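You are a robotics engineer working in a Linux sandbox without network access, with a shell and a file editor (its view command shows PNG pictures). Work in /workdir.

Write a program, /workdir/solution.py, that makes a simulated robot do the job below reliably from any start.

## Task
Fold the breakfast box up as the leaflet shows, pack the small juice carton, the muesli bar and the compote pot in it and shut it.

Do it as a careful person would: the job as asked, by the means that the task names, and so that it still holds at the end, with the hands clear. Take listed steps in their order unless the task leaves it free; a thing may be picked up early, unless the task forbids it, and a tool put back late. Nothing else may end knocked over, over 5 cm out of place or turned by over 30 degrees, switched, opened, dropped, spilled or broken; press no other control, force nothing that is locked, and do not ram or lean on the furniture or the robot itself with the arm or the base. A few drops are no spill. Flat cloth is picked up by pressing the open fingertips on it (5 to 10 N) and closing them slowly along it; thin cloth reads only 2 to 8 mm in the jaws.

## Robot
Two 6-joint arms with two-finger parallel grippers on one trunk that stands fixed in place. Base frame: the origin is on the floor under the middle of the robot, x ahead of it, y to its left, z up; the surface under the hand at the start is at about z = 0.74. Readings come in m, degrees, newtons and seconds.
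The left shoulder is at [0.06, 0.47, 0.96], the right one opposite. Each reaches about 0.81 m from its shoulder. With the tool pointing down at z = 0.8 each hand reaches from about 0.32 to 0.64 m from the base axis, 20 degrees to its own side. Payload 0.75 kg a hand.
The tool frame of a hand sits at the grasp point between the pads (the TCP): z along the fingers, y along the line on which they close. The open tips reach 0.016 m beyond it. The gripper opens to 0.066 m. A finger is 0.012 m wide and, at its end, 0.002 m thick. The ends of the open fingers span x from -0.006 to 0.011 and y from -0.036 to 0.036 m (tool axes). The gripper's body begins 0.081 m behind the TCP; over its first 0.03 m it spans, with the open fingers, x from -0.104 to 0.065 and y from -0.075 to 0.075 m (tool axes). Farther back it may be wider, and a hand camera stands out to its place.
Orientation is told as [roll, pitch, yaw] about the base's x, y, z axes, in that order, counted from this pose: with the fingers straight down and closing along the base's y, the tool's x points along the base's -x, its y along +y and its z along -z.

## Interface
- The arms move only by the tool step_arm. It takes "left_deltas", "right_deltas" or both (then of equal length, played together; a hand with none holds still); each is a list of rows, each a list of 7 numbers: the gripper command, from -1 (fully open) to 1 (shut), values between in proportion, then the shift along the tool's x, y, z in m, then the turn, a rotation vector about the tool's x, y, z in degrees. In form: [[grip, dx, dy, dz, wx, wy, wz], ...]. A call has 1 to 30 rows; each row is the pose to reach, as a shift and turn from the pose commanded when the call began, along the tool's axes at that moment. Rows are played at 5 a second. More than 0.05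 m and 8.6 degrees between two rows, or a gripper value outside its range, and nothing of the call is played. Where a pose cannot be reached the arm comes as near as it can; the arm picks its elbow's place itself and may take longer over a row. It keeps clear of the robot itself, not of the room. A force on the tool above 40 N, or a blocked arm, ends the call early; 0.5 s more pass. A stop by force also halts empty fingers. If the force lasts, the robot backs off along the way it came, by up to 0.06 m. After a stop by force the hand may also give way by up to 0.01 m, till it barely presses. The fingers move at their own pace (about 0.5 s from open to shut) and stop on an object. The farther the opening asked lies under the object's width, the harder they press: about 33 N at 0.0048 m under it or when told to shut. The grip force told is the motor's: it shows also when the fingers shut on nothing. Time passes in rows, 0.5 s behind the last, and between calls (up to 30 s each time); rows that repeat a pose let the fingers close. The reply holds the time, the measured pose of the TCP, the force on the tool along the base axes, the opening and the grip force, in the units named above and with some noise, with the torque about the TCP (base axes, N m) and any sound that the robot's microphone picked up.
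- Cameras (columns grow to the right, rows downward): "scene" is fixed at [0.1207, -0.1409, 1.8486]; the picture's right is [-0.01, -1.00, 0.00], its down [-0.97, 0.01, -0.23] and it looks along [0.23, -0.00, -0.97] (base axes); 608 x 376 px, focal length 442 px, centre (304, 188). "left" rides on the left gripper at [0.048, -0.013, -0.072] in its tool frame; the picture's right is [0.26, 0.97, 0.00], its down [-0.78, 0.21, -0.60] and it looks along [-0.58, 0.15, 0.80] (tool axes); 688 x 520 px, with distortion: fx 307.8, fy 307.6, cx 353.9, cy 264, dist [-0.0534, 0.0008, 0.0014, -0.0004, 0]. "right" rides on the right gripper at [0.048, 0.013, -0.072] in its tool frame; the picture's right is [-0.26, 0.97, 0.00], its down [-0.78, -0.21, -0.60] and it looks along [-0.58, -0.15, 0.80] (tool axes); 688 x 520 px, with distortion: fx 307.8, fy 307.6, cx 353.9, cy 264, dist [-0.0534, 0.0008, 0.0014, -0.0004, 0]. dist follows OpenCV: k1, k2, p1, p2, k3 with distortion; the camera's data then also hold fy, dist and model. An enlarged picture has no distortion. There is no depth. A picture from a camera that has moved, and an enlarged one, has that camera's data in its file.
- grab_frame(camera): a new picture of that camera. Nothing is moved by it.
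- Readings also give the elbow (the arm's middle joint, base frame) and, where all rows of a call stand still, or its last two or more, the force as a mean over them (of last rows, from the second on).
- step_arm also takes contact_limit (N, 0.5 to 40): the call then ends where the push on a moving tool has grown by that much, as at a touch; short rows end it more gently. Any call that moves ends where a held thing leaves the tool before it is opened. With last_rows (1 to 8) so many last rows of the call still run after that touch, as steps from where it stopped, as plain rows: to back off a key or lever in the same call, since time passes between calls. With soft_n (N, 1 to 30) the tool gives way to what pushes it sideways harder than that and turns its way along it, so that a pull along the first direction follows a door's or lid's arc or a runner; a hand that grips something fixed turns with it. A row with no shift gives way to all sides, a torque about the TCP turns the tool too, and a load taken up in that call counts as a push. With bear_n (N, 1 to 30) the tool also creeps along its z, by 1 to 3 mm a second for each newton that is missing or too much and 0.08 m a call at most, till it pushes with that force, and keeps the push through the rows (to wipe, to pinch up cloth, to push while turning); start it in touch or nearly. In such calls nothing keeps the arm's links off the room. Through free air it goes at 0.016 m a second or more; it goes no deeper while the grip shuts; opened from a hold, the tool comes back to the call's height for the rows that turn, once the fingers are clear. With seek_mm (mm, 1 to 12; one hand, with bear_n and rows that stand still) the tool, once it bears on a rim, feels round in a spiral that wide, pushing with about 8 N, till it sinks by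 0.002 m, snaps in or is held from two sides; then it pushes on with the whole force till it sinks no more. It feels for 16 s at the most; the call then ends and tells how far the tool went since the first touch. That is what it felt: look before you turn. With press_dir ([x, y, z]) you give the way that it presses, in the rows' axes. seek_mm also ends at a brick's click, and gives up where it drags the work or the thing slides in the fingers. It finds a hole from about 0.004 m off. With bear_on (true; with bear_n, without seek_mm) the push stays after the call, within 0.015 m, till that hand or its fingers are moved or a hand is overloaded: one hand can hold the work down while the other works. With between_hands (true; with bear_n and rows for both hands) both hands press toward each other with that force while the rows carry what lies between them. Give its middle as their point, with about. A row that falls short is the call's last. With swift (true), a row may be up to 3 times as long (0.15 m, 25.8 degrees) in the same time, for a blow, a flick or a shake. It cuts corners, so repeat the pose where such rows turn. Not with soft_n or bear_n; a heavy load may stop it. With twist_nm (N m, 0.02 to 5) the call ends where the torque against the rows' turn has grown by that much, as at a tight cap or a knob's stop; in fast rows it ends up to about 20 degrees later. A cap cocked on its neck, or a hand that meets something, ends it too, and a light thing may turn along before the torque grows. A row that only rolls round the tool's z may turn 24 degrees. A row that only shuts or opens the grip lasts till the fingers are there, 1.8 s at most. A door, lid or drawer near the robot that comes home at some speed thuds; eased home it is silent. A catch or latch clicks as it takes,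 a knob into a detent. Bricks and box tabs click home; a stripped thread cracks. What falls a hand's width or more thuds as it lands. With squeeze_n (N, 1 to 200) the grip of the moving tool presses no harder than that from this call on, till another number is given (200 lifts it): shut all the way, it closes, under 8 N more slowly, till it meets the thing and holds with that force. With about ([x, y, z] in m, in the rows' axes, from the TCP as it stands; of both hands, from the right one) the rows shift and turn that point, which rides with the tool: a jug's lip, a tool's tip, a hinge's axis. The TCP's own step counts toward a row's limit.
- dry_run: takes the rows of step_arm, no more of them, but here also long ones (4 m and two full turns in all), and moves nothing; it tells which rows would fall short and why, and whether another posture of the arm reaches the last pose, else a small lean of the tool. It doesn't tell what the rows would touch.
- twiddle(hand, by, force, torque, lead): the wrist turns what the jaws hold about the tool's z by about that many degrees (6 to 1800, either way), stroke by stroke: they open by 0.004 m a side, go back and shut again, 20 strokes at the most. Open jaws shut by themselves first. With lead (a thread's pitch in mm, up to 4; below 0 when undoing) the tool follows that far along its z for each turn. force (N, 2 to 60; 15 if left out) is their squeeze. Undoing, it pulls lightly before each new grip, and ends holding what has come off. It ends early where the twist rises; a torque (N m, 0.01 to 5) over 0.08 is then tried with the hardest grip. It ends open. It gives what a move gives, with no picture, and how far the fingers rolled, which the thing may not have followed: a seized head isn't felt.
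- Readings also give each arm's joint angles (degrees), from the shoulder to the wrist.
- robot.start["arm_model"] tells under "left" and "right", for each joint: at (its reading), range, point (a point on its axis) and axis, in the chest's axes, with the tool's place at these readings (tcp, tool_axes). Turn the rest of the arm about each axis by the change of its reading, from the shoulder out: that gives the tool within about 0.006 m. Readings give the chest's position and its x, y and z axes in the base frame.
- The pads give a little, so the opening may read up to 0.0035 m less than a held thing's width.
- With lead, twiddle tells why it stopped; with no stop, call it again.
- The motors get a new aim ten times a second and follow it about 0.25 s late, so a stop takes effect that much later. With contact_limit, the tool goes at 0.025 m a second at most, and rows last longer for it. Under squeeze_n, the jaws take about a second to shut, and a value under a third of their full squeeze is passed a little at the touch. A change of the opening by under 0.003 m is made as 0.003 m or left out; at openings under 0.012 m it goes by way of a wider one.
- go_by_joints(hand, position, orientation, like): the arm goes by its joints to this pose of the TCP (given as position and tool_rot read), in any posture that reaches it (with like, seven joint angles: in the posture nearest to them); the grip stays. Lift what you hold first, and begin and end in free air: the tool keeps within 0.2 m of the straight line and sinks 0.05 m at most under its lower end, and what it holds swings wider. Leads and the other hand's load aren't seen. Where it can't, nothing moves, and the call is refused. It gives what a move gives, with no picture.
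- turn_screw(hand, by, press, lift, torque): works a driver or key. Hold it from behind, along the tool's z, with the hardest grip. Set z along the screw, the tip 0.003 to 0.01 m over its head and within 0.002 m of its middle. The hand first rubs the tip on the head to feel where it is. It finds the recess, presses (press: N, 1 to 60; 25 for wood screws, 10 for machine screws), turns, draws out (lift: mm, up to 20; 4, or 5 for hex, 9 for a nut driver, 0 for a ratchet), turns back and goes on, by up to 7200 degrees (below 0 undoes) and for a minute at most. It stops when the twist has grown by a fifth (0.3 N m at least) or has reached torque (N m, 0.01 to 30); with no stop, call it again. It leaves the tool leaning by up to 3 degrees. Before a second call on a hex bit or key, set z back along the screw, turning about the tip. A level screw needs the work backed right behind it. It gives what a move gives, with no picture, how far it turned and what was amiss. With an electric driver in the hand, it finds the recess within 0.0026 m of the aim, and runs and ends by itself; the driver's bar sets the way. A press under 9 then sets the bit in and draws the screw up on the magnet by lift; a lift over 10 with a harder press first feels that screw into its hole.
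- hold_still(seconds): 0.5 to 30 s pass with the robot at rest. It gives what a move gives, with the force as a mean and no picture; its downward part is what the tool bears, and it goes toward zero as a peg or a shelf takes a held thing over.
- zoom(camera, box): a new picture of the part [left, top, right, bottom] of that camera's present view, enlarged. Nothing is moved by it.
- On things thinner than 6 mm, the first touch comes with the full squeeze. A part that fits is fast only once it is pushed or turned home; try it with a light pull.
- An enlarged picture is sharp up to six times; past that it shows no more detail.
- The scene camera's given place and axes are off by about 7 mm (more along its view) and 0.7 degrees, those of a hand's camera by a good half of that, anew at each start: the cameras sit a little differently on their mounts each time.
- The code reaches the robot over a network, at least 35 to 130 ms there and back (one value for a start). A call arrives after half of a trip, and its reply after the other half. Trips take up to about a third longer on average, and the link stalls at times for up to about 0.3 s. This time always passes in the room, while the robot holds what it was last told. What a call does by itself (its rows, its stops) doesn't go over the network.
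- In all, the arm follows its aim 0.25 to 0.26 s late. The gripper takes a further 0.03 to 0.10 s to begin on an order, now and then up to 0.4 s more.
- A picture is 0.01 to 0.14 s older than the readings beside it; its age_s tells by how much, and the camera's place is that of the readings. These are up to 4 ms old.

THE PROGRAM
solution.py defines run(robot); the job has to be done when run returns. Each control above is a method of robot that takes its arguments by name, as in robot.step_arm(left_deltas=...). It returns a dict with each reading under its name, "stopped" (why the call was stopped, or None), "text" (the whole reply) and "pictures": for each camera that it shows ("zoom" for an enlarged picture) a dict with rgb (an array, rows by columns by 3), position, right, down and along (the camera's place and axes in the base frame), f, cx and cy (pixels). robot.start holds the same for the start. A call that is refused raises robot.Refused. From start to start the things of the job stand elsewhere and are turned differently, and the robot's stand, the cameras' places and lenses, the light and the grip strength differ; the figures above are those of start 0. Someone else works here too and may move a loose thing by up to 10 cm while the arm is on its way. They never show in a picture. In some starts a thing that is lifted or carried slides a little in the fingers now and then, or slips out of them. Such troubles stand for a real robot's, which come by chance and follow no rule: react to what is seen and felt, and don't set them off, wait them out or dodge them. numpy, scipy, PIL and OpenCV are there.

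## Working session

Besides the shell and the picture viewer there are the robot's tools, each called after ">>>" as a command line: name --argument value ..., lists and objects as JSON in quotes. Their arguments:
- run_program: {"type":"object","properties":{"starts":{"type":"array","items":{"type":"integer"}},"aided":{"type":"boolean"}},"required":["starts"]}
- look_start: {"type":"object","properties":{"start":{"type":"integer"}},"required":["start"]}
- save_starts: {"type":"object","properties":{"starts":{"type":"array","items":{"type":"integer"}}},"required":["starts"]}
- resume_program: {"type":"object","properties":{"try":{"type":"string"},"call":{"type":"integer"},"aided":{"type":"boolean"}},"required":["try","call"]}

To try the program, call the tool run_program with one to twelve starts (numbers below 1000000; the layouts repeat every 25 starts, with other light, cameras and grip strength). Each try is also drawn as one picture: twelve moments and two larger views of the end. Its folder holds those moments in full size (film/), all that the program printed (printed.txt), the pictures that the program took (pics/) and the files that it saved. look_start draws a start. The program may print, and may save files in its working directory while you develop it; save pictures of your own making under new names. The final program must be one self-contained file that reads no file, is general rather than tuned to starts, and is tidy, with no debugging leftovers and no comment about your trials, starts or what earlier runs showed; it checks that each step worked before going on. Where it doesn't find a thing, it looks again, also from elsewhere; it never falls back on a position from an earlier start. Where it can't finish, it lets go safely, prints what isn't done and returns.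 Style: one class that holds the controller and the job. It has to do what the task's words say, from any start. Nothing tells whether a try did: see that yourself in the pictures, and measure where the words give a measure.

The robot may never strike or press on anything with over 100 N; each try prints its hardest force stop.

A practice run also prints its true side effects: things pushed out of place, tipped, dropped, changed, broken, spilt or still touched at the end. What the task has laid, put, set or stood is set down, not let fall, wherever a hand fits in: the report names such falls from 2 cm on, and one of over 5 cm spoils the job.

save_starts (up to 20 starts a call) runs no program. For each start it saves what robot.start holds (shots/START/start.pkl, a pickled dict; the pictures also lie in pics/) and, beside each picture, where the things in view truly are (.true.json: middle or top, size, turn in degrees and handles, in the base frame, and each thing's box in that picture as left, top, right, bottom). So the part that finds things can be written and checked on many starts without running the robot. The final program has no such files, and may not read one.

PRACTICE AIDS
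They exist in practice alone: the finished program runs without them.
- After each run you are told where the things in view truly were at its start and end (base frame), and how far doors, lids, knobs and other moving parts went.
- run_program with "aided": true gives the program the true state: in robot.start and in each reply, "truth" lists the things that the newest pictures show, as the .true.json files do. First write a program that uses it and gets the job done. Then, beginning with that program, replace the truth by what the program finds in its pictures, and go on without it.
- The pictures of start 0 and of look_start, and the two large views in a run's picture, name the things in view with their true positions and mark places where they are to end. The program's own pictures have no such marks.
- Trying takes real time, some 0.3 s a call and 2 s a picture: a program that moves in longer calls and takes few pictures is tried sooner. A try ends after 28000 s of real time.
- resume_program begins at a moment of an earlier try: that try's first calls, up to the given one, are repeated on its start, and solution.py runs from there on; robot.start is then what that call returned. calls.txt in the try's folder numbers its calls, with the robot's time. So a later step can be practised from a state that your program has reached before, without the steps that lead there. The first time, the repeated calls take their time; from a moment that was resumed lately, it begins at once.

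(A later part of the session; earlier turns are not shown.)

>>> run_program --starts '[103,120,106,109,100,101,102,105,107,108,111,112]' --aided true

```text
start 103: the program ran to its end; ended at 938 s after 573 calls; force stops 0; side effects: none; picture: runs/079_start103/film.png
truly, at the start (base frame, m): breakfast box middle [0.294, -0.183, 0.741], turned -82.0 degrees; small juice carton middle [0.502, -0.345, 0.758], turned 143.0 degrees; breakfast box inside top [0.298, -0.183, 0.742], turned -82.0 degrees; muesli bar middle [0.627, 0.169, 0.749], turned 22.0 degrees; compote pot middle [0.626, -0.331, 0.757], turned -154.0 degrees; breakfast box left wall top middle [0.27, -0.019, 0.741], turned to 0.0 degrees (shut 90.0, open 0.0); breakfast box left inner wall middle [0.266, 0.012, 0.741], turned to 0.0 degrees (shut 90.0, open 0.0); breakfast box left outer wall middle [0.275, -0.05, 0.741], turned to 0.0 degrees (shut 90.0, open 0.0); breakfast box left back ear middle [0.361, -0.043, 0.741], turned to -0.0 degrees (shut 90.0, open 0.0); breakfast box left front ear middle [0.191, -0.068, 0.741], turned to 0.0 degrees (shut 90.0, open 0.0); breakfast box left lid wing middle [0.451, -0.04, 0.741], turned to -0.0 degrees (shut 90.0, open 0.0); breakfast box back wall middle [0.381, -0.171, 0.741], turned to -0.0 degrees (shut 90.0, open 0.0); breakfast box front wall middle [0.208, -0.196, 0.741], turned to 0.0 degrees (shut 90.0, open 0.0); breakfast box right inner wall middle [0.323, -0.378, 0.741], turned to -0.0 degrees (shut 90.0, open 0.0); breakfast box right wall top middle [0.318, -0.348, 0.741], turned to -0.0 degrees (shut 90.0, open 0.0); breakfast box right back ear middle [0.398, -0.299, 0.741], turned to 0.0 degrees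 (shut 90.0, open 0.0)
truly, at the end (base frame, m): breakfast box right wall top middle [0.351, -0.13, 0.799], turned to 95.4 degrees (shut 90.0, open 0.0); breakfast box right outer wall middle [0.35, -0.132, 0.77], turned to 89.6 degrees (shut 90.0, open 0.0); breakfast box right inner wall middle [0.351, -0.127, 0.77], turned to 84.2 degrees (shut 90.0, open 0.0); breakfast box left wall top middle [0.362, 0.078, 0.799], turned to 87.4 degrees (shut 90.0, open 0.0)
truly, parts that move: breakfast box left wall top turns from 90 (shut) to 0 (open) degrees: 0 at the start, 0 to 103.4 on the way, 87.4 at the end; breakfast box left inner wall turns from 90 (shut) to 0 (open) degrees: 0 at the start, 0 to 104.8 on the way, 92.4 at the end; breakfast box left outer wall turns from 90 (shut) to 0 (open) degrees: 0 at the start, 0 to 90.7 on the way, 89.6 at the end; breakfast box left back ear turns from 90 (shut) to 0 (open) degrees: -0 at the start, -18.8 to 165.3 on the way, 89.5 at the end; breakfast box left front ear turns from 90 (shut) to 0 (open) degrees: 0 at the start, -17.5 to 156.8 on the way, 89.5 at the end; breakfast box left lid wing turns from 90 (shut) to 0 (open) degrees: -0 at the start, -0 to 172 on the way, 94.8 at the end; breakfast box back wall turns from 90 (shut) to 0 (open) degrees: -0 at the start, -0 to 149.5 on the way, 91.2 at the end; breakfast box front wall turns from 90 (shut) to 0 (open) degrees: 0 at the start, 0 to 148.8 on the way, 89.2 at the end
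The box is folded, packed and shut.

start 120: the program ran to its end; ended at 869 s after 548 calls; force stops 0; side effects: none; picture: runs/079_start120/film.png
truly, at the start (base frame, m): breakfast box middle [0.35, -0.121, 0.741], turned -57.0 degrees; small juice carton middle [0.498, -0.35, 0.758], turned 98.0 degrees; breakfast box inside top [0.353, -0.119, 0.742], turned -57.0 degrees; muesli bar middle [0.542, 0.347, 0.749], turned -70.0 degrees; compote pot middle [0.601, -0.342, 0.757], turned -93.0 degrees; breakfast box left back ear middle [0.35, 0.034, 0.741], turned to 0.0 degrees (shut 90.0, open 0.0); breakfast box left lid wing middle [0.431, 0.075, 0.741], turned to 0.0 degrees (shut 90.0, open 0.0); breakfast box left wall top middle [0.258, 0.017, 0.741], turned to 0.0 degrees (shut 90.0, open 0.0); breakfast box left inner wall middle [0.241, 0.043, 0.741], turned to 0.0 degrees (shut 90.0, open 0.0); breakfast box left outer wall middle [0.275, -0.009, 0.741], turned to -0.0 degrees (shut 90.0, open 0.0); breakfast box back wall middle [0.423, -0.073, 0.741], turned to -0.0 degrees (shut 90.0, open 0.0); breakfast box lid middle [0.495, -0.026, 0.741], turned to -0.0 degrees (shut 90.0, open 0.0); breakfast box left front ear middle [0.207, -0.061, 0.741], turned to -0.0 degrees (shut 90.0, open 0.0); breakfast box tuck flap middle [0.564, 0.02, 0.741], turned to -0.0 degrees (shut 90.0, open 0.0); breakfast box right front ear middle [0.349, -0.277, 0.741], turned to -0.0 degrees (shut 90.0, open 0.0); breakfast box right inner wall middle [0.458, -0.286, 0.741], turned to -0.0 degrees (shut 90.0, open 0.0)
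truly, at the end (base frame, m): breakfast box right wall top middle [0.36, -0.129, 0.799], turned to 94.7 degrees (shut 90.0, open 0.0); breakfast box right outer wall middle [0.36, -0.132, 0.77], turned to 89.6 degrees (shut 90.0, open 0.0); breakfast box right inner wall middle [0.36, -0.127, 0.77], turned to 85.6 degrees (shut 90.0, open 0.0); breakfast box right lid wing middle [0.359, -0.123, 0.775], turned to 91.1 degrees (shut 90.0, open 0.0); breakfast box left wall top middle [0.357, 0.078, 0.799], turned to 89.3 degrees (shut 90.0, open 0.0)
truly, parts that move: breakfast box left back ear turns from 90 (shut) to 0 (open) degrees: 0 at the start, -16.6 to 161.3 on the way, 89.5 at the end; breakfast box left lid wing turns from 90 (shut) to 0 (open) degrees: 0 at the start, 0 to 172 on the way, 93.2 at the end; breakfast box left wall top turns from 90 (shut) to 0 (open) degrees: 0 at the start, 0 to 103.1 on the way, 89.3 at the end; breakfast box left inner wall turns from 90 (shut) to 0 (open) degrees: 0 at the start, 0 to 105.7 on the way, 90.4 at the end; breakfast box left outer wall turns from 90 (shut) to 0 (open) degrees: -0 at the start, -0 to 90.7 on the way, 89.6 at the end; breakfast box back wall turns from 90 (shut) to 0 (open) degrees: -0 at the start, -0 to 148.2 on the way, 91.1 at the end; breakfast box lid turns from 90 (shut) to 0 (open) degrees: -0 at the start, -63.6 to 91 on the way, 91 at the end; breakfast box left front ear turns from 90 (shut) to 0 (open) degrees: -0 at the start, -16.5 to 161.5 on the way, 89.5 at the end
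The box is folded, packed and shut.

start 106: the program ran to its end; ended at 226 s after 171 calls; force stops 0; side effects: none; picture: runs/079_start106/film.png
truly, at the start (base frame, m): breakfast box middle [0.354, -0.154, 0.741], turned -63.0 degrees; small juice carton middle [0.335, -0.385, 0.756], turned 165.0 degrees; breakfast box inside top [0.358, -0.152, 0.742], turned -63.0 degrees; muesli bar middle [0.554, 0.323, 0.749], turned -81.0 degrees; compote pot middle [0.743, -0.316, 0.757], turned 107.0 degrees; breakfast box left wall top middle [0.28, -0.005, 0.741], turned to 0.0 degrees (shut 90.0, open 0.0); breakfast box left outer wall middle [0.294, -0.033, 0.741], turned to 0.0 degrees (shut 90.0, open 0.0); breakfast box left inner wall middle [0.266, 0.023, 0.741], turned to 0.0 degrees (shut 90.0, open 0.0); breakfast box left back ear middle [0.373, 0.0, 0.741], turned to 0.0 degrees (shut 90.0, open 0.0); breakfast box left front ear middle [0.22, -0.077, 0.741], turned to -0.0 degrees (shut 90.0, open 0.0); breakfast box right front ear middle [0.335, -0.308, 0.741], turned to -0.0 degrees (shut 90.0, open 0.0); breakfast box right outer wall middle [0.415, -0.275, 0.741], turned to 0.0 degrees (shut 90.0, open 0.0); breakfast box right wall top middle [0.429, -0.303, 0.741], turned to 0.0 degrees (shut 90.0, open 0.0); breakfast box right inner wall middle [0.442, -0.33, 0.741], turned to 0.0 degrees (shut 90.0, open 0.0); breakfast box front wall middle [0.276, -0.193, 0.741], turned to 0.0 degrees (shut 90.0, open 0.0); breakfast box right back ear middle [0.489, -0.231, 0.741], turned to 0.0 degrees (shut 90.0, open 0.0)
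truly, at the end (base frame, m): breakfast box middle [0.354, -0.154, 0.741], turned -63.0 degrees; small juice carton middle [0.335, -0.385, 0.756], turned 165.0 degrees; breakfast box inside top [0.358, -0.152, 0.742], turned -63.0 degrees; muesli bar middle [0.554, 0.323, 0.749], turned -81.0 degrees; compote pot middle [0.743, -0.316, 0.757], turned 107.0 degrees; breakfast box right front ear middle [0.335, -0.308, 0.741], turned to -0.0 degrees (shut 90.0, open 0.0); breakfast box right inner wall middle [0.442, -0.33, 0.741], turned to 0.0 degrees (shut 90.0, open 0.0); breakfast box right wall top middle [0.429, -0.303, 0.741], turned to 0.0 degrees (shut 90.0, open 0.0); breakfast box right outer wall middle [0.415, -0.275, 0.741], turned to 0.0 degrees (shut 90.0, open 0.0); breakfast box front wall middle [0.276, -0.193, 0.741], turned to 0.0 degrees (shut 90.0, open 0.0); breakfast box right back ear middle [0.489, -0.231, 0.741], turned to 0.0 degrees (shut 90.0, open 0.0)
truly, parts that move: breakfast box left wall top turns from 90 (shut) to 0 (open) degrees: 0 at the start, 0 to 0 on the way, 0 at the end; breakfast box left outer wall turns from 90 (shut) to 0 (open) degrees: 0 at the start, 0 to 0 on the way, 0 at the end; breakfast box left inner wall turns from 90 (shut) to 0 (open) degrees: 0 at the start, 0 to 0 on the way, 0 at the end; breakfast box left back ear turns from 90 (shut) to 0 (open) degrees: 0 at the start, 0 to 0 on the way, 0 at the end; breakfast box left front ear turns from 90 (shut) to 0 (open) degrees: -0 at the start, -0 to -0 on the way, -0 at the end; breakfast box right front ear turns from 90 (shut) to 0 (open) degrees: -0 at the start, -0 to -0 on the way, -0 at the end; breakfast box right outer wall turns from 90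 (shut) to 0 (open) degrees: 0 at the start, 0 to 0 on the way, 0 at the end; breakfast box right wall top turns from 90 (shut) to 0 (open) degrees: 0 at the start, 0 to 0 on the way, 0 at the end

start 109: the program ran to its end; ended at 934 s after 586 calls; force stops 0; side effects: none; picture: runs/079_start109/film.png
truly, at the start (base frame, m): breakfast box middle [0.387, -0.212, 0.741], turned -123.0 degrees; small juice carton middle [0.415, -0.454, 0.758], turned 42.0 degrees; breakfast box inside top [0.39, -0.214, 0.742], turned -123.0 degrees; muesli bar middle [0.445, 0.283, 0.749], turned 50.0 degrees; compote pot middle [0.567, -0.319, 0.759], turned -83.0 degrees; breakfast box left front ear middle [0.385, -0.057, 0.741], turned to -0.0 degrees (shut 90.0, open 0.0); breakfast box left wall top middle [0.477, -0.072, 0.741], turned to 0.0 degrees (shut 90.0, open 0.0); breakfast box left outer wall middle [0.46, -0.099, 0.741], turned to -0.0 degrees (shut 90.0, open 0.0); breakfast box left inner wall middle [0.494, -0.047, 0.741], turned to 0.0 degrees (shut 90.0, open 0.0); breakfast box front wall middle [0.313, -0.164, 0.741], turned to 0.0 degrees (shut 90.0, open 0.0); breakfast box right back ear middle [0.388, -0.367, 0.741], turned to 0.0 degrees (shut 90.0, open 0.0); breakfast box right inner wall middle [0.279, -0.377, 0.741], turned to 0.0 degrees (shut 90.0, open 0.0); breakfast box right wall top middle [0.296, -0.351, 0.741], turned to 0.0 degrees (shut 90.0, open 0.0); breakfast box right outer wall middle [0.313, -0.325, 0.741], turned to 0.0 degrees (shut 90.0, open 0.0); breakfast box left back ear middle [0.529, -0.15, 0.741], turned to 0.0 degrees (shut 90.0, open 0.0); breakfast box right lid wing middle [0.469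, -0.408, 0.741], turned to -0.0 degrees (shut 90.0, open 0.0)
truly, at the end (base frame, m): breakfast box right wall top middle [0.362, -0.123, 0.799], turned to 95.1 degrees (shut 90.0, open 0.0); breakfast box right outer wall middle [0.362, -0.125, 0.77], turned to 89.6 degrees (shut 90.0, open 0.0); breakfast box right inner wall middle [0.362, -0.12, 0.77], turned to 84.2 degrees (shut 90.0, open 0.0); breakfast box right lid wing middle [0.36, -0.115, 0.775], turned to 94.4 degrees (shut 90.0, open 0.0); breakfast box left wall top middle [0.361, 0.085, 0.799], turned to 89.5 degrees (shut 90.0, open 0.0); breakfast box left outer wall middle [0.361, 0.087, 0.77], turned to 89.6 degrees (shut 90.0, open 0.0)
truly, parts that move: breakfast box left front ear turns from 90 (shut) to 0 (open) degrees: -0 at the start, -16.3 to 161.7 on the way, 89.5 at the end; breakfast box left wall top turns from 90 (shut) to 0 (open) degrees: 0 at the start, 0 to 103.3 on the way, 89.5 at the end; breakfast box left outer wall turns from 90 (shut) to 0 (open) degrees: -0 at the start, -0 to 90.9 on the way, 89.6 at the end; breakfast box left inner wall turns from 90 (shut) to 0 (open) degrees: 0 at the start, 0 to 103.4 on the way, 90.3 at the end; breakfast box front wall turns from 90 (shut) to 0 (open) degrees: 0 at the start, 0 to 147.9 on the way, 89.3 at the end; breakfast box right back ear turns from 90 (shut) to 0 (open) degrees: 0 at the start, -28.4 to 166.8 on the way, 89.5 at the end; breakfast box right inner wall turns from 90 (shut) to 0 (open) degrees: 0 at the start, 0 to 106.2 on the way, 84.2 at the end; breakfast box right wall top turns from 90 (shut) to 0 (open) degrees: 0 at the start, 0 to 102.3 on the way, 95.1 at the end
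The box is folded, packed and shut.

start 100: the program ran to its end; ended at 955 s after 592 calls; force stops 0; side effects: none; picture: runs/079_start100/film.png
truly, at the start (base frame, m): breakfast box middle [0.292, -0.204, 0.741], turned -116.0 degrees; small juice carton middle [0.383, -0.514, 0.756], turned -114.0 degrees; breakfast box inside top [0.295, -0.206, 0.742], turned -116.0 degrees; muesli bar middle [0.317, 0.365, 0.749], turned -145.0 degrees; compote pot middle [0.611, -0.244, 0.757], turned 164.0 degrees; breakfast box left front ear middle [0.272, -0.05, 0.741], turned to -0.0 degrees (shut 90.0, open 0.0); breakfast box left wall top middle [0.365, -0.055, 0.741], turned to 0.0 degrees (shut 90.0, open 0.0); breakfast box left inner wall middle [0.379, -0.027, 0.741], turned to 0.0 degrees (shut 90.0, open 0.0); breakfast box left outer wall middle [0.351, -0.083, 0.741], turned to 0.0 degrees (shut 90.0, open 0.0); breakfast box front wall middle [0.214, -0.165, 0.741], turned to 0.0 degrees (shut 90.0, open 0.0); breakfast box left back ear middle [0.426, -0.126, 0.741], turned to 0.0 degrees (shut 90.0, open 0.0); breakfast box right lid wing middle [0.397, -0.389, 0.741], turned to 0.0 degrees (shut 90.0, open 0.0); breakfast box back wall middle [0.37, -0.243, 0.741], turned to -0.0 degrees (shut 90.0, open 0.0); breakfast box right back ear middle [0.312, -0.358, 0.741], turned to 0.0 degrees (shut 90.0, open 0.0); breakfast box left lid wing middle [0.502, -0.175, 0.741], turned to 0.0 degrees (shut 90.0, open 0.0); breakfast box lid middle [0.448, -0.281, 0.741], turned to -0.0 degrees (shut 90.0, open 0.0)
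truly, at the end (base frame, m): breakfast box right wall top middle [0.355, -0.132, 0.799], turned to 95.5 degrees (shut 90.0, open 0.0); breakfast box right outer wall middle [0.355, -0.135, 0.77], turned to 89.6 degrees (shut 90.0, open 0.0); breakfast box right inner wall middle [0.355, -0.13, 0.77], turned to 83.7 degrees (shut 90.0, open 0.0); breakfast box left wall top middle [0.346, 0.075, 0.799], turned to 88.0 degrees (shut 90.0, open 0.0)
truly, parts that move: breakfast box left front ear turns from 90 (shut) to 0 (open) degrees: -0 at the start, -18 to 158.9 on the way, 89.5 at the end; breakfast box left wall top turns from 90 (shut) to 0 (open) degrees: 0 at the start, 0 to 103.3 on the way, 88 at the end; breakfast box left inner wall turns from 90 (shut) to 0 (open) degrees: 0 at the start, 0 to 106 on the way, 91.5 at the end; breakfast box left outer wall turns from 90 (shut) to 0 (open) degrees: 0 at the start, 0 to 91 on the way, 89.6 at the end; breakfast box front wall turns from 90 (shut) to 0 (open) degrees: 0 at the start, 0 to 149.2 on the way, 89.1 at the end; breakfast box left back ear turns from 90 (shut) to 0 (open) degrees: 0 at the start, -16.8 to 160.6 on the way, 89.5 at the end; breakfast box right lid wing turns from 90 (shut) to 0 (open) degrees: 0 at the start, 0 to 172 on the way, 91.2 at the end; breakfast box back wall turns from 90 (shut) to 0 (open) degrees: -0 at the start, -0 to 148.1 on the way, 91.3 at the end
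The box is folded, packed and shut.

start 101: the program ran to its end; ended at 867 s after 534 calls; force stops 0; side effects: none; picture: runs/079_start101/film.png
truly, at the start (base frame, m): breakfast box middle [0.264, -0.081, 0.741], turned -113.0 degrees; small juice carton middle [0.453, -0.298, 0.758], turned 171.0 degrees; breakfast box inside top [0.268, -0.082, 0.742], turned -113.0 degrees; muesli bar middle [0.465, 0.386, 0.749], turned 133.0 degrees; compote pot middle [0.597, -0.319, 0.757], turned 18.0 degrees; breakfast box left inner wall middle [0.34, 0.101, 0.741], turned to -0.0 degrees (shut 90.0, open 0.0); breakfast box right lid wing middle [0.38, -0.258, 0.741], turned to -0.0 degrees (shut 90.0, open 0.0); breakfast box left wall top middle [0.328, 0.073, 0.741], turned to -0.0 degrees (shut 90.0, open 0.0); breakfast box left outer wall middle [0.316, 0.044, 0.741], turned to -0.0 degrees (shut 90.0, open 0.0); breakfast box left back ear middle [0.393, 0.006, 0.741], turned to 0.0 degrees (shut 90.0, open 0.0); breakfast box tuck flap middle [0.501, -0.18, 0.741], turned to 0.0 degrees (shut 90.0, open 0.0); breakfast box right back ear middle [0.293, -0.233, 0.741], turned to 0.0 degrees (shut 90.0, open 0.0); breakfast box lid middle [0.425, -0.148, 0.741], turned to -0.0 degrees (shut 90.0, open 0.0); breakfast box left front ear middle [0.235, 0.072, 0.741], turned to -0.0 degrees (shut 90.0, open 0.0); breakfast box left lid wing middle [0.472, -0.038, 0.741], turned to 0.0 degrees (shut 90.0, open 0.0); breakfast box back wall middle [0.345, -0.114, 0.741], turned to -0.0 degrees (shut 90.0, open 0.0)
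truly, at the end (base frame, m): breakfast box right wall top middle [0.349, -0.13, 0.799], turned to 93.9 degrees (shut 90.0, open 0.0); breakfast box right outer wall middle [0.349, -0.132, 0.77], turned to 89.6 degrees (shut 90.0, open 0.0); breakfast box right inner wall middle [0.349, -0.127, 0.77], turned to 86.4 degrees (shut 90.0, open 0.0); breakfast box right lid wing middle [0.348, -0.123, 0.775], turned to 90.6 degrees (shut 90.0, open 0.0); breakfast box left wall top middle [0.352, 0.078, 0.799], turned to 88.9 degrees (shut 90.0, open 0.0)
truly, parts that move: breakfast box left inner wall turns from 90 (shut) to 0 (open) degrees: -0 at the start, -0 to 108.2 on the way, 90.9 at the end; breakfast box right lid wing turns from 90 (shut) to 0 (open) degrees: -0 at the start, -0 to 172 on the way, 90.6 at the end; breakfast box left wall top turns from 90 (shut) to 0 (open) degrees: -0 at the start, -0 to 103.4 on the way, 88.9 at the end; breakfast box left outer wall turns from 90 (shut) to 0 (open) degrees: -0 at the start, -0 to 90.9 on the way, 89.6 at the end; breakfast box left back ear turns from 90 (shut) to 0 (open) degrees: 0 at the start, -19.5 to 160.3 on the way, 89.5 at the end; breakfast box tuck flap turns from 90 (shut) to 0 (open) degrees: 0 at the start, -0.8 to 126.2 on the way, 88.2 at the end; breakfast box right back ear turns from 90 (shut) to 0 (open) degrees: 0 at the start, -30.4 to 162.9 on the way, 89.5 at the end; breakfast box lid turns from 90 (shut) to 0 (open) degrees: -0 at the start, -64.1 to 91.3 on the way, 91.3 at the end
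The box is folded, packed and shut.

start 102: the program ran to its end; ended at 942 s after 588 calls; force stops 0; side effects: none; picture: runs/079_start102/film.png
truly, at the start (base frame, m): breakfast box middle [0.319, 0.108, 0.741], turned -57.0 degrees; breakfast box inside top [0.323, 0.11, 0.742], turned -57.0 degrees; muesli bar middle [0.489, 0.377, 0.75], turned -97.0 degrees; compote pot middle [0.537, -0.215, 0.757], turned 0.0 degrees; breakfast box back wall middle [0.393, 0.156, 0.741], turned to -0.0 degrees (shut 90.0, open 0.0); breakfast box front wall middle [0.246, 0.061, 0.741], turned to 0.0 degrees (shut 90.0, open 0.0); breakfast box left outer wall middle [0.246, 0.222, 0.741], turned to 0.0 degrees (shut 90.0, open 0.0); breakfast box right outer wall middle [0.393, -0.005, 0.741], turned to -0.0 degrees (shut 90.0, open 0.0); breakfast box left back ear middle [0.322, 0.263, 0.741], turned to 0.0 degrees (shut 90.0, open 0.0); breakfast box right back ear middle [0.462, 0.046, 0.741], turned to 0.0 degrees (shut 90.0, open 0.0); breakfast box lid middle [0.466, 0.202, 0.741], turned to -0.0 degrees (shut 90.0, open 0.0); breakfast box left front ear middle [0.177, 0.17, 0.741], turned to -0.0 degrees (shut 90.0, open 0.0); breakfast box left wall top middle [0.229, 0.248, 0.741], turned to -0.0 degrees (shut 90.0, open 0.0); breakfast box right front ear middle [0.317, -0.047, 0.741], turned to -0.0 degrees (shut 90.0, open 0.0); breakfast box right wall top middle [0.41, -0.032, 0.741], turned to -0.0 degrees (shut 90.0, open 0.0); breakfast box left inner wall middle [0.213, 0.274, 0.741], turned to 0.0 degrees (shut 90.0, open 0.0)
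truly, at the end (base frame, m): breakfast box right wall top middle [0.357, -0.121, 0.799], turned to 94.9 degrees (shut 90.0, open 0.0); breakfast box right inner wall middle [0.357, -0.118, 0.77], turned to 84.4 degrees (shut 90.0, open 0.0); breakfast box left wall top middle [0.361, 0.087, 0.799], turned to 88.8 degrees (shut 90.0, open 0.0)
truly, parts that move: breakfast box back wall turns from 90 (shut) to 0 (open) degrees: -0 at the start, -0 to 148.7 on the way, 91.1 at the end; breakfast box front wall turns from 90 (shut) to 0 (open) degrees: 0 at the start, 0 to 146.6 on the way, 89.3 at the end; breakfast box left outer wall turns from 90 (shut) to 0 (open) degrees: 0 at the start, 0 to 90.8 on the way, 89.6 at the end; breakfast box right outer wall turns from 90 (shut) to 0 (open) degrees: -0 at the start, -0 to 90.5 on the way, 89.6 at the end; breakfast box left back ear turns from 90 (shut) to 0 (open) degrees: 0 at the start, -17.9 to 158.4 on the way, 89.5 at the end; breakfast box right back ear turns from 90 (shut) to 0 (open) degrees: 0 at the start, -28.9 to 165.1 on the way, 89.5 at the end; breakfast box lid turns from 90 (shut) to 0 (open) degrees: -0 at the start, -64.7 to 91 on the way, 91 at the end; breakfast box left front ear turns from 90 (shut) to 0 (open) degrees: -0 at the start, -14.9 to 159.6 on the way, 89.5 at the end
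The box is folded, packed and shut.

start 105: the program ran to its end; ended at 991 s after 638 calls; force stops 0; side effects: none; picture: runs/079_start105/film.png
truly, at the start (base frame, m): breakfast box middle [0.3, 0.032, 0.741], turned -90.0 degrees; small juice carton middle [0.351, -0.252, 0.756], turned -28.0 degrees; breakfast box inside top [0.304, 0.032, 0.742], turned -90.0 degrees; muesli bar middle [0.462, 0.355, 0.749], turned -30.0 degrees; compote pot middle [0.572, -0.231, 0.757], turned -72.0 degrees; breakfast box left back ear middle [0.386, 0.161, 0.741], turned to 0.0 degrees (shut 90.0, open 0.0); breakfast box left outer wall middle [0.3, 0.167, 0.741], turned to 0.0 degrees (shut 90.0, open 0.0); breakfast box left wall top middle [0.3, 0.198, 0.741], turned to 0.0 degrees (shut 90.0, open 0.0); breakfast box left inner wall middle [0.3, 0.229, 0.741], turned to 0.0 degrees (shut 90.0, open 0.0); breakfast box left lid wing middle [0.476, 0.151, 0.741], turned to 0.0 degrees (shut 90.0, open 0.0); breakfast box right wall top middle [0.3, -0.134, 0.741], turned to 0.0 degrees (shut 90.0, open 0.0); breakfast box right outer wall middle [0.3, -0.103, 0.741], turned to 0.0 degrees (shut 90.0, open 0.0); breakfast box right inner wall middle [0.3, -0.165, 0.741], turned to 0.0 degrees (shut 90.0, open 0.0); breakfast box right back ear middle [0.386, -0.097, 0.741], turned to 0.0 degrees (shut 90.0, open 0.0); breakfast box back wall middle [0.388, 0.032, 0.741], turned to -0.0 degrees (shut 90.0, open 0.0); breakfast box left front ear middle [0.214, 0.161, 0.741], turned to -0.0 degrees (shut 90.0, open 0.0)
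truly, at the end (base frame, m): breakfast box right wall top middle [0.351, -0.131, 0.799], turned to 93.3 degrees (shut 90.0, open 0.0); breakfast box right outer wall middle [0.351, -0.133, 0.77], turned to 89.6 degrees (shut 90.0, open 0.0); breakfast box right inner wall middle [0.351, -0.128, 0.77], turned to 87.0 degrees (shut 90.0, open 0.0); breakfast box left wall top middle [0.354, 0.077, 0.799], turned to 88.9 degrees (shut 90.0, open 0.0)
truly, parts that move: breakfast box left back ear turns from 90 (shut) to 0 (open) degrees: 0 at the start, -16.8 to 161.1 on the way, 89.5 at the end; breakfast box left outer wall turns from 90 (shut) to 0 (open) degrees: 0 at the start, 0 to 90.8 on the way, 89.6 at the end; breakfast box left wall top turns from 90 (shut) to 0 (open) degrees: 0 at the start, 0 to 102.9 on the way, 88.9 at the end; breakfast box left inner wall turns from 90 (shut) to 0 (open) degrees: 0 at the start, 0 to 107.8 on the way, 90.7 at the end; breakfast box left lid wing turns from 90 (shut) to 0 (open) degrees: 0 at the start, 0 to 172 on the way, 92.9 at the end; breakfast box right wall top turns from 90 (shut) to 0 (open) degrees: 0 at the start, 0 to 103.2 on the way, 93.3 at the end; breakfast box right outer wall turns from 90 (shut) to 0 (open) degrees: 0 at the start, 0 to 90.6 on the way, 89.6 at the end; breakfast box right inner wall turns from 90 (shut) to 0 (open) degrees: 0 at the start, 0 to 107.5 on the way, 87 at the end
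The box is folded, packed and shut.

start 107: the program ran to its end; ended at 893 s after 557 calls; force stops 0; side effects: none; picture: runs/079_start107/film.png
truly, at the start (base frame, m): breakfast box middle [0.323, -0.032, 0.741], turned -117.0 degrees; small juice carton middle [0.563, -0.274, 0.756], turned 167.0 degrees; breakfast box inside top [0.327, -0.033, 0.742], turned -117.0 degrees; muesli bar middle [0.463, 0.267, 0.749], turned -42.0 degrees; compote pot middle [0.67, -0.429, 0.757], turned -180.0 degrees; breakfast box left outer wall middle [0.385, 0.088, 0.741], turned to 0.0 degrees (shut 90.0, open 0.0); breakfast box left front ear middle [0.306, 0.123, 0.741], turned to -0.0 degrees (shut 90.0, open 0.0); breakfast box left wall top middle [0.4, 0.116, 0.741], turned to 0.0 degrees (shut 90.0, open 0.0); breakfast box left inner wall middle [0.414, 0.143, 0.741], turned to 0.0 degrees (shut 90.0, open 0.0); breakfast box front wall middle [0.246, 0.009, 0.741], turned to 0.0 degrees (shut 90.0, open 0.0); breakfast box left back ear middle [0.459, 0.043, 0.741], turned to 0.0 degrees (shut 90.0, open 0.0); breakfast box back wall middle [0.401, -0.072, 0.741], turned to -0.0 degrees (shut 90.0, open 0.0); breakfast box left lid wing middle [0.534, -0.007, 0.741], turned to 0.0 degrees (shut 90.0, open 0.0); breakfast box lid middle [0.477, -0.112, 0.741], turned to -0.0 degrees (shut 90.0, open 0.0); breakfast box right back ear middle [0.34, -0.186, 0.741], turned to 0.0 degrees (shut 90.0, open 0.0); breakfast box right front ear middle [0.187, -0.107, 0.741], turned to -0.0 degrees (shut 90.0, open 0.0)
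truly, at the end (base frame, m): breakfast box right wall top middle [0.35, -0.127, 0.799], turned to 90.5 degrees (shut 90.0, open 0.0); breakfast box right outer wall middle [0.35, -0.129, 0.77], turned to 89.6 degrees (shut 90.0, open 0.0); breakfast box right inner wall middle [0.35, -0.124, 0.77], turned to 89.8 degrees (shut 90.0, open 0.0); breakfast box left wall top middle [0.349, 0.081, 0.799], turned to 88.2 degrees (shut 90.0, open 0.0); breakfast box left outer wall middle [0.349, 0.083, 0.77], turned to 89.6 degrees (shut 90.0, open 0.0)
truly, parts that move: breakfast box left outer wall turns from 90 (shut) to 0 (open) degrees: 0 at the start, 0 to 90.9 on the way, 89.6 at the end; breakfast box left front ear turns from 90 (shut) to 0 (open) degrees: -0 at the start, -17.6 to 162.4 on the way, 89.5 at the end; breakfast box left wall top turns from 90 (shut) to 0 (open) degrees: 0 at the start, 0 to 103.4 on the way, 88.2 at the end; breakfast box left inner wall turns from 90 (shut) to 0 (open) degrees: 0 at the start, 0 to 104.2 on the way, 91.6 at the end; breakfast box front wall turns from 90 (shut) to 0 (open) degrees: 0 at the start, 0 to 148.6 on the way, 89.2 at the end; breakfast box left back ear turns from 90 (shut) to 0 (open) degrees: 0 at the start, -19.5 to 161.4 on the way, 89.5 at the end; breakfast box back wall turns from 90 (shut) to 0 (open) degrees: -0 at the start, -0 to 149.1 on the way, 91.2 at the end; breakfast box left lid wing turns from 90 (shut) to 0 (open) degrees: 0 at the start, 0 to 172 on the way, 90.3 at the end
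The box is folded, packed and shut.

start 108: the program ran to its end; ended at 874 s after 548 calls; force stops 0; side effects: none; picture: runs/079_start108/film.png
truly, at the start (base frame, m): breakfast box middle [0.269, -0.105, 0.741], turned -74.0 degrees; small juice carton middle [0.612, -0.299, 0.756], turned 104.0 degrees; breakfast box inside top [0.272, -0.104, 0.742], turned -74.0 degrees; muesli bar middle [0.388, 0.269, 0.749], turned -109.0 degrees; compote pot middle [0.403, -0.304, 0.758], turned -133.0 degrees; breakfast box right back ear middle [0.386, -0.207, 0.741], turned to 0.0 degrees (shut 90.0, open 0.0); breakfast box right inner wall middle [0.322, -0.295, 0.741], turned to -0.0 degrees (shut 90.0, open 0.0); breakfast box right lid wing middle [0.47, -0.173, 0.741], turned to 0.0 degrees (shut 90.0, open 0.0); breakfast box right wall top middle [0.314, -0.266, 0.741], turned to -0.0 degrees (shut 90.0, open 0.0); breakfast box right outer wall middle [0.305, -0.235, 0.741], turned to -0.0 degrees (shut 90.0, open 0.0); breakfast box left back ear middle [0.316, 0.042, 0.741], turned to 0.0 degrees (shut 90.0, open 0.0); breakfast box left outer wall middle [0.232, 0.025, 0.741], turned to 0.0 degrees (shut 90.0, open 0.0); breakfast box left wall top middle [0.224, 0.055, 0.741], turned to -0.0 degrees (shut 90.0, open 0.0); breakfast box left inner wall middle [0.215, 0.084, 0.741], turned to -0.0 degrees (shut 90.0, open 0.0); breakfast box right front ear middle [0.221, -0.253, 0.741], turned to -0.0 degrees (shut 90.0, open 0.0); breakfast box left lid wing middle [0.406, 0.057, 0.741], turned to 0.0 degrees (shut 90.0, open 0.0)
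truly, at the end (base frame, m): breakfast box right wall top middle [0.351, -0.12, 0.799], turned to 95.5 degrees (shut 90.0, open 0.0); breakfast box right outer wall middle [0.351, -0.122, 0.77], turned to 89.6 degrees (shut 90.0, open 0.0); breakfast box right inner wall middle [0.351, -0.118, 0.77], turned to 84.4 degrees (shut 90.0, open 0.0); breakfast box right lid wing middle [0.35, -0.115, 0.775], turned to 88.4 degrees (shut 90.0, open 0.0); breakfast box left wall top middle [0.36, 0.087, 0.799], turned to 88.2 degrees (shut 90.0, open 0.0); breakfast box left outer wall middle [0.36, 0.089, 0.77], turned to 89.6 degrees (shut 90.0, open 0.0)
truly, parts that move: breakfast box right back ear turns from 90 (shut) to 0 (open) degrees: 0 at the start, -29 to 165.2 on the way, 89.5 at the end; breakfast box right inner wall turns from 90 (shut) to 0 (open) degrees: -0 at the start, -0 to 101.6 on the way, 84.4 at the end; breakfast box right lid wing turns from 90 (shut) to 0 (open) degrees: 0 at the start, 0 to 172 on the way, 88.4 at the end; breakfast box right wall top turns from 90 (shut) to 0 (open) degrees: -0 at the start, -0 to 103.6 on the way, 95.5 at the end; breakfast box right outer wall turns from 90 (shut) to 0 (open) degrees: -0 at the start, -0 to 90.5 on the way, 89.6 at the end; breakfast box left back ear turns from 90 (shut) to 0 (open) degrees: 0 at the start, -17.7 to 162.6 on the way, 89.5 at the end; breakfast box left outer wall turns from 90 (shut) to 0 (open) degrees: 0 at the start, 0 to 90.5 on the way, 89.6 at the end; breakfast box left wall top turns from 90 (shut) to 0 (open) degrees: -0 at the start, -0 to 102.9 on the way, 88.2 at the end
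The box is folded, packed and shut.

start 111: the program ran to its end; ended at 857 s after 527 calls; force stops 0; side effects: none; picture: runs/079_start111/film.png
truly, at the start (base frame, m): breakfast box middle [0.369, 0.012, 0.741], turned -58.0 degrees; small juice carton middle [0.333, -0.324, 0.756], turned -178.0 degrees; breakfast box inside top [0.372, 0.014, 0.742], turned -58.0 degrees; muesli bar middle [0.46, 0.474, 0.749], turned -7.0 degrees; compote pot middle [0.57, -0.231, 0.757], turned -2.0 degrees; breakfast box right front ear middle [0.365, -0.143, 0.741], turned to -0.0 degrees (shut 90.0, open 0.0); breakfast box right wall top middle [0.457, -0.129, 0.741], turned to 0.0 degrees (shut 90.0, open 0.0); breakfast box right outer wall middle [0.441, -0.103, 0.741], turned to 0.0 degrees (shut 90.0, open 0.0); breakfast box right inner wall middle [0.474, -0.155, 0.741], turned to 0.0 degrees (shut 90.0, open 0.0); breakfast box left outer wall middle [0.297, 0.126, 0.741], turned to 0.0 degrees (shut 90.0, open 0.0); breakfast box front wall middle [0.295, -0.035, 0.741], turned to 0.0 degrees (shut 90.0, open 0.0); breakfast box left back ear middle [0.373, 0.167, 0.741], turned to 0.0 degrees (shut 90.0, open 0.0); breakfast box left wall top middle [0.28, 0.153, 0.741], turned to 0.0 degrees (shut 90.0, open 0.0); breakfast box right back ear middle [0.51, -0.052, 0.741], turned to 0.0 degrees (shut 90.0, open 0.0); breakfast box left inner wall middle [0.264, 0.179, 0.741], turned to 0.0 degrees (shut 90.0, open 0.0); breakfast box left front ear middle [0.227, 0.075, 0.741], turned to -0.0 degrees (shut 90.0, open 0.0)
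truly, at the end (base frame, m): breakfast box right wall top middle [0.361, -0.124, 0.799], turned to 95.6 degrees (shut 90.0, open 0.0); breakfast box right outer wall middle [0.361, -0.126, 0.77], turned to 89.6 degrees (shut 90.0, open 0.0); breakfast box right inner wall middle [0.361, -0.121, 0.77], turned to 83.7 degrees (shut 90.0, open 0.0); breakfast box right lid wing middle [0.36, -0.118, 0.775], turned to 89.0 degrees (shut 90.0, open 0.0); breakfast box left wall top middle [0.362, 0.084, 0.799], turned to 88.4 degrees (shut 90.0, open 0.0); breakfast box left outer wall middle [0.362, 0.086, 0.77], turned to 89.6 degrees (shut 90.0, open 0.0)
truly, parts that move: breakfast box right front ear turns from 90 (shut) to 0 (open) degrees: -0 at the start, -29.7 to 161.3 on the way, 89.5 at the end; breakfast box right wall top turns from 90 (shut) to 0 (open) degrees: 0 at the start, 0 to 103.6 on the way, 95.6 at the end; breakfast box right outer wall turns from 90 (shut) to 0 (open) degrees: 0 at the start, 0 to 90.5 on the way, 89.6 at the end; breakfast box right inner wall turns from 90 (shut) to 0 (open) degrees: 0 at the start, 0 to 104.7 on the way, 83.7 at the end; breakfast box left outer wall turns from 90 (shut) to 0 (open) degrees: 0 at the start, 0 to 90.9 on the way, 89.6 at the end; breakfast box front wall turns from 90 (shut) to 0 (open) degrees: 0 at the start, 0 to 147.9 on the way, 89.2 at the end; breakfast box left back ear turns from 90 (shut) to 0 (open) degrees: 0 at the start, -15.2 to 160.7 on the way, 89.5 at the end; breakfast box left wall top turns from 90 (shut) to 0 (open) degrees: 0 at the start, 0 to 102.6 on the way, 88.4 at the end
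The box is folded, packed and shut.

start 112: the program ran to its end; ended at 938 s after 594 calls; force stops 0; side effects: none; picture: runs/079_start112/film.png
truly, at the start (base frame, m): breakfast box middle [0.276, -0.142, 0.741], turned -125.0 degrees; small juice carton middle [0.281, -0.406, 0.756], turned 172.0 degrees; breakfast box inside top [0.279, -0.145, 0.742], turned -125.0 degrees; muesli bar middle [0.434, 0.272, 0.749], turned -119.0 degrees; compote pot middle [0.42, -0.362, 0.759], turned 168.0 degrees; breakfast box left front ear middle [0.281, 0.013, 0.741], turned to -0.0 degrees (shut 90.0, open 0.0); breakfast box left outer wall middle [0.354, -0.033, 0.741], turned to -0.0 degrees (shut 90.0, open 0.0); breakfast box left wall top middle [0.372, -0.007, 0.741], turned to -0.0 degrees (shut 90.0, open 0.0); breakfast box front wall middle [0.205, -0.092, 0.741], turned to 0.0 degrees (shut 90.0, open 0.0); breakfast box left inner wall middle [0.39, 0.018, 0.741], turned to -0.0 degrees (shut 90.0, open 0.0); breakfast box left back ear middle [0.421, -0.087, 0.741], turned to 0.0 degrees (shut 90.0, open 0.0); breakfast box back wall middle [0.347, -0.193, 0.741], turned to 0.0 degrees (shut 90.0, open 0.0); breakfast box right lid wing middle [0.35, -0.342, 0.741], turned to 0.0 degrees (shut 90.0, open 0.0); breakfast box left lid wing middle [0.488, -0.147, 0.741], turned to 0.0 degrees (shut 90.0, open 0.0); breakfast box right outer wall middle [0.198, -0.252, 0.741], turned to 0.0 degrees (shut 90.0, open 0.0); breakfast box right back ear middle [0.271, -0.298, 0.741], turned to 0.0 degrees (shut 90.0, open 0.0)
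truly, at the end (base frame, m): breakfast box right wall top middle [0.351, -0.119, 0.799], turned to 92.6 degrees (shut 90.0, open 0.0); breakfast box right outer wall middle [0.351, -0.122, 0.77], turned to 89.6 degrees (shut 90.0, open 0.0); breakfast box right inner wall middle [0.351, -0.117, 0.77], turned to 87.6 degrees (shut 90.0, open 0.0); breakfast box right lid wing middle [0.349, -0.113, 0.775], turned to 91.1 degrees (shut 90.0, open 0.0); breakfast box left wall top middle [0.344, 0.088, 0.799], turned to 88.1 degrees (shut 90.0, open 0.0); breakfast box left outer wall middle [0.344, 0.09, 0.77], turned to 89.6 degrees (shut 90.0, open 0.0)
truly, parts that move: breakfast box left front ear turns from 90 (shut) to 0 (open) degrees: -0 at the start, -16.8 to 158.3 on the way, 89.5 at the end; breakfast box left outer wall turns from 90 (shut) to 0 (open) degrees: -0 at the start, -0 to 90.9 on the way, 89.6 at the end; breakfast box left wall top turns from 90 (shut) to 0 (open) degrees: -0 at the start, -0 to 103.2 on the way, 88.1 at the end; breakfast box front wall turns from 90 (shut) to 0 (open) degrees: 0 at the start, 0 to 148.2 on the way, 89.1 at the end; breakfast box left inner wall turns from 90 (shut) to 0 (open) degrees: -0 at the start, -0 to 105 on the way, 91.7 at the end; breakfast box left back ear turns from 90 (shut) to 0 (open) degrees: 0 at the start, -19.1 to 161 on the way, 89.5 at the end; breakfast box back wall turns from 90 (shut) to 0 (open) degrees: 0 at the start, 0 to 148.9 on the way, 91.3 at the end; breakfast box right lid wing turns from 90 (shut) to 0 (open) degrees: 0 at the start, 0 to 172 on the way, 91.1 at the end
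The box is folded, packed and shut.
```

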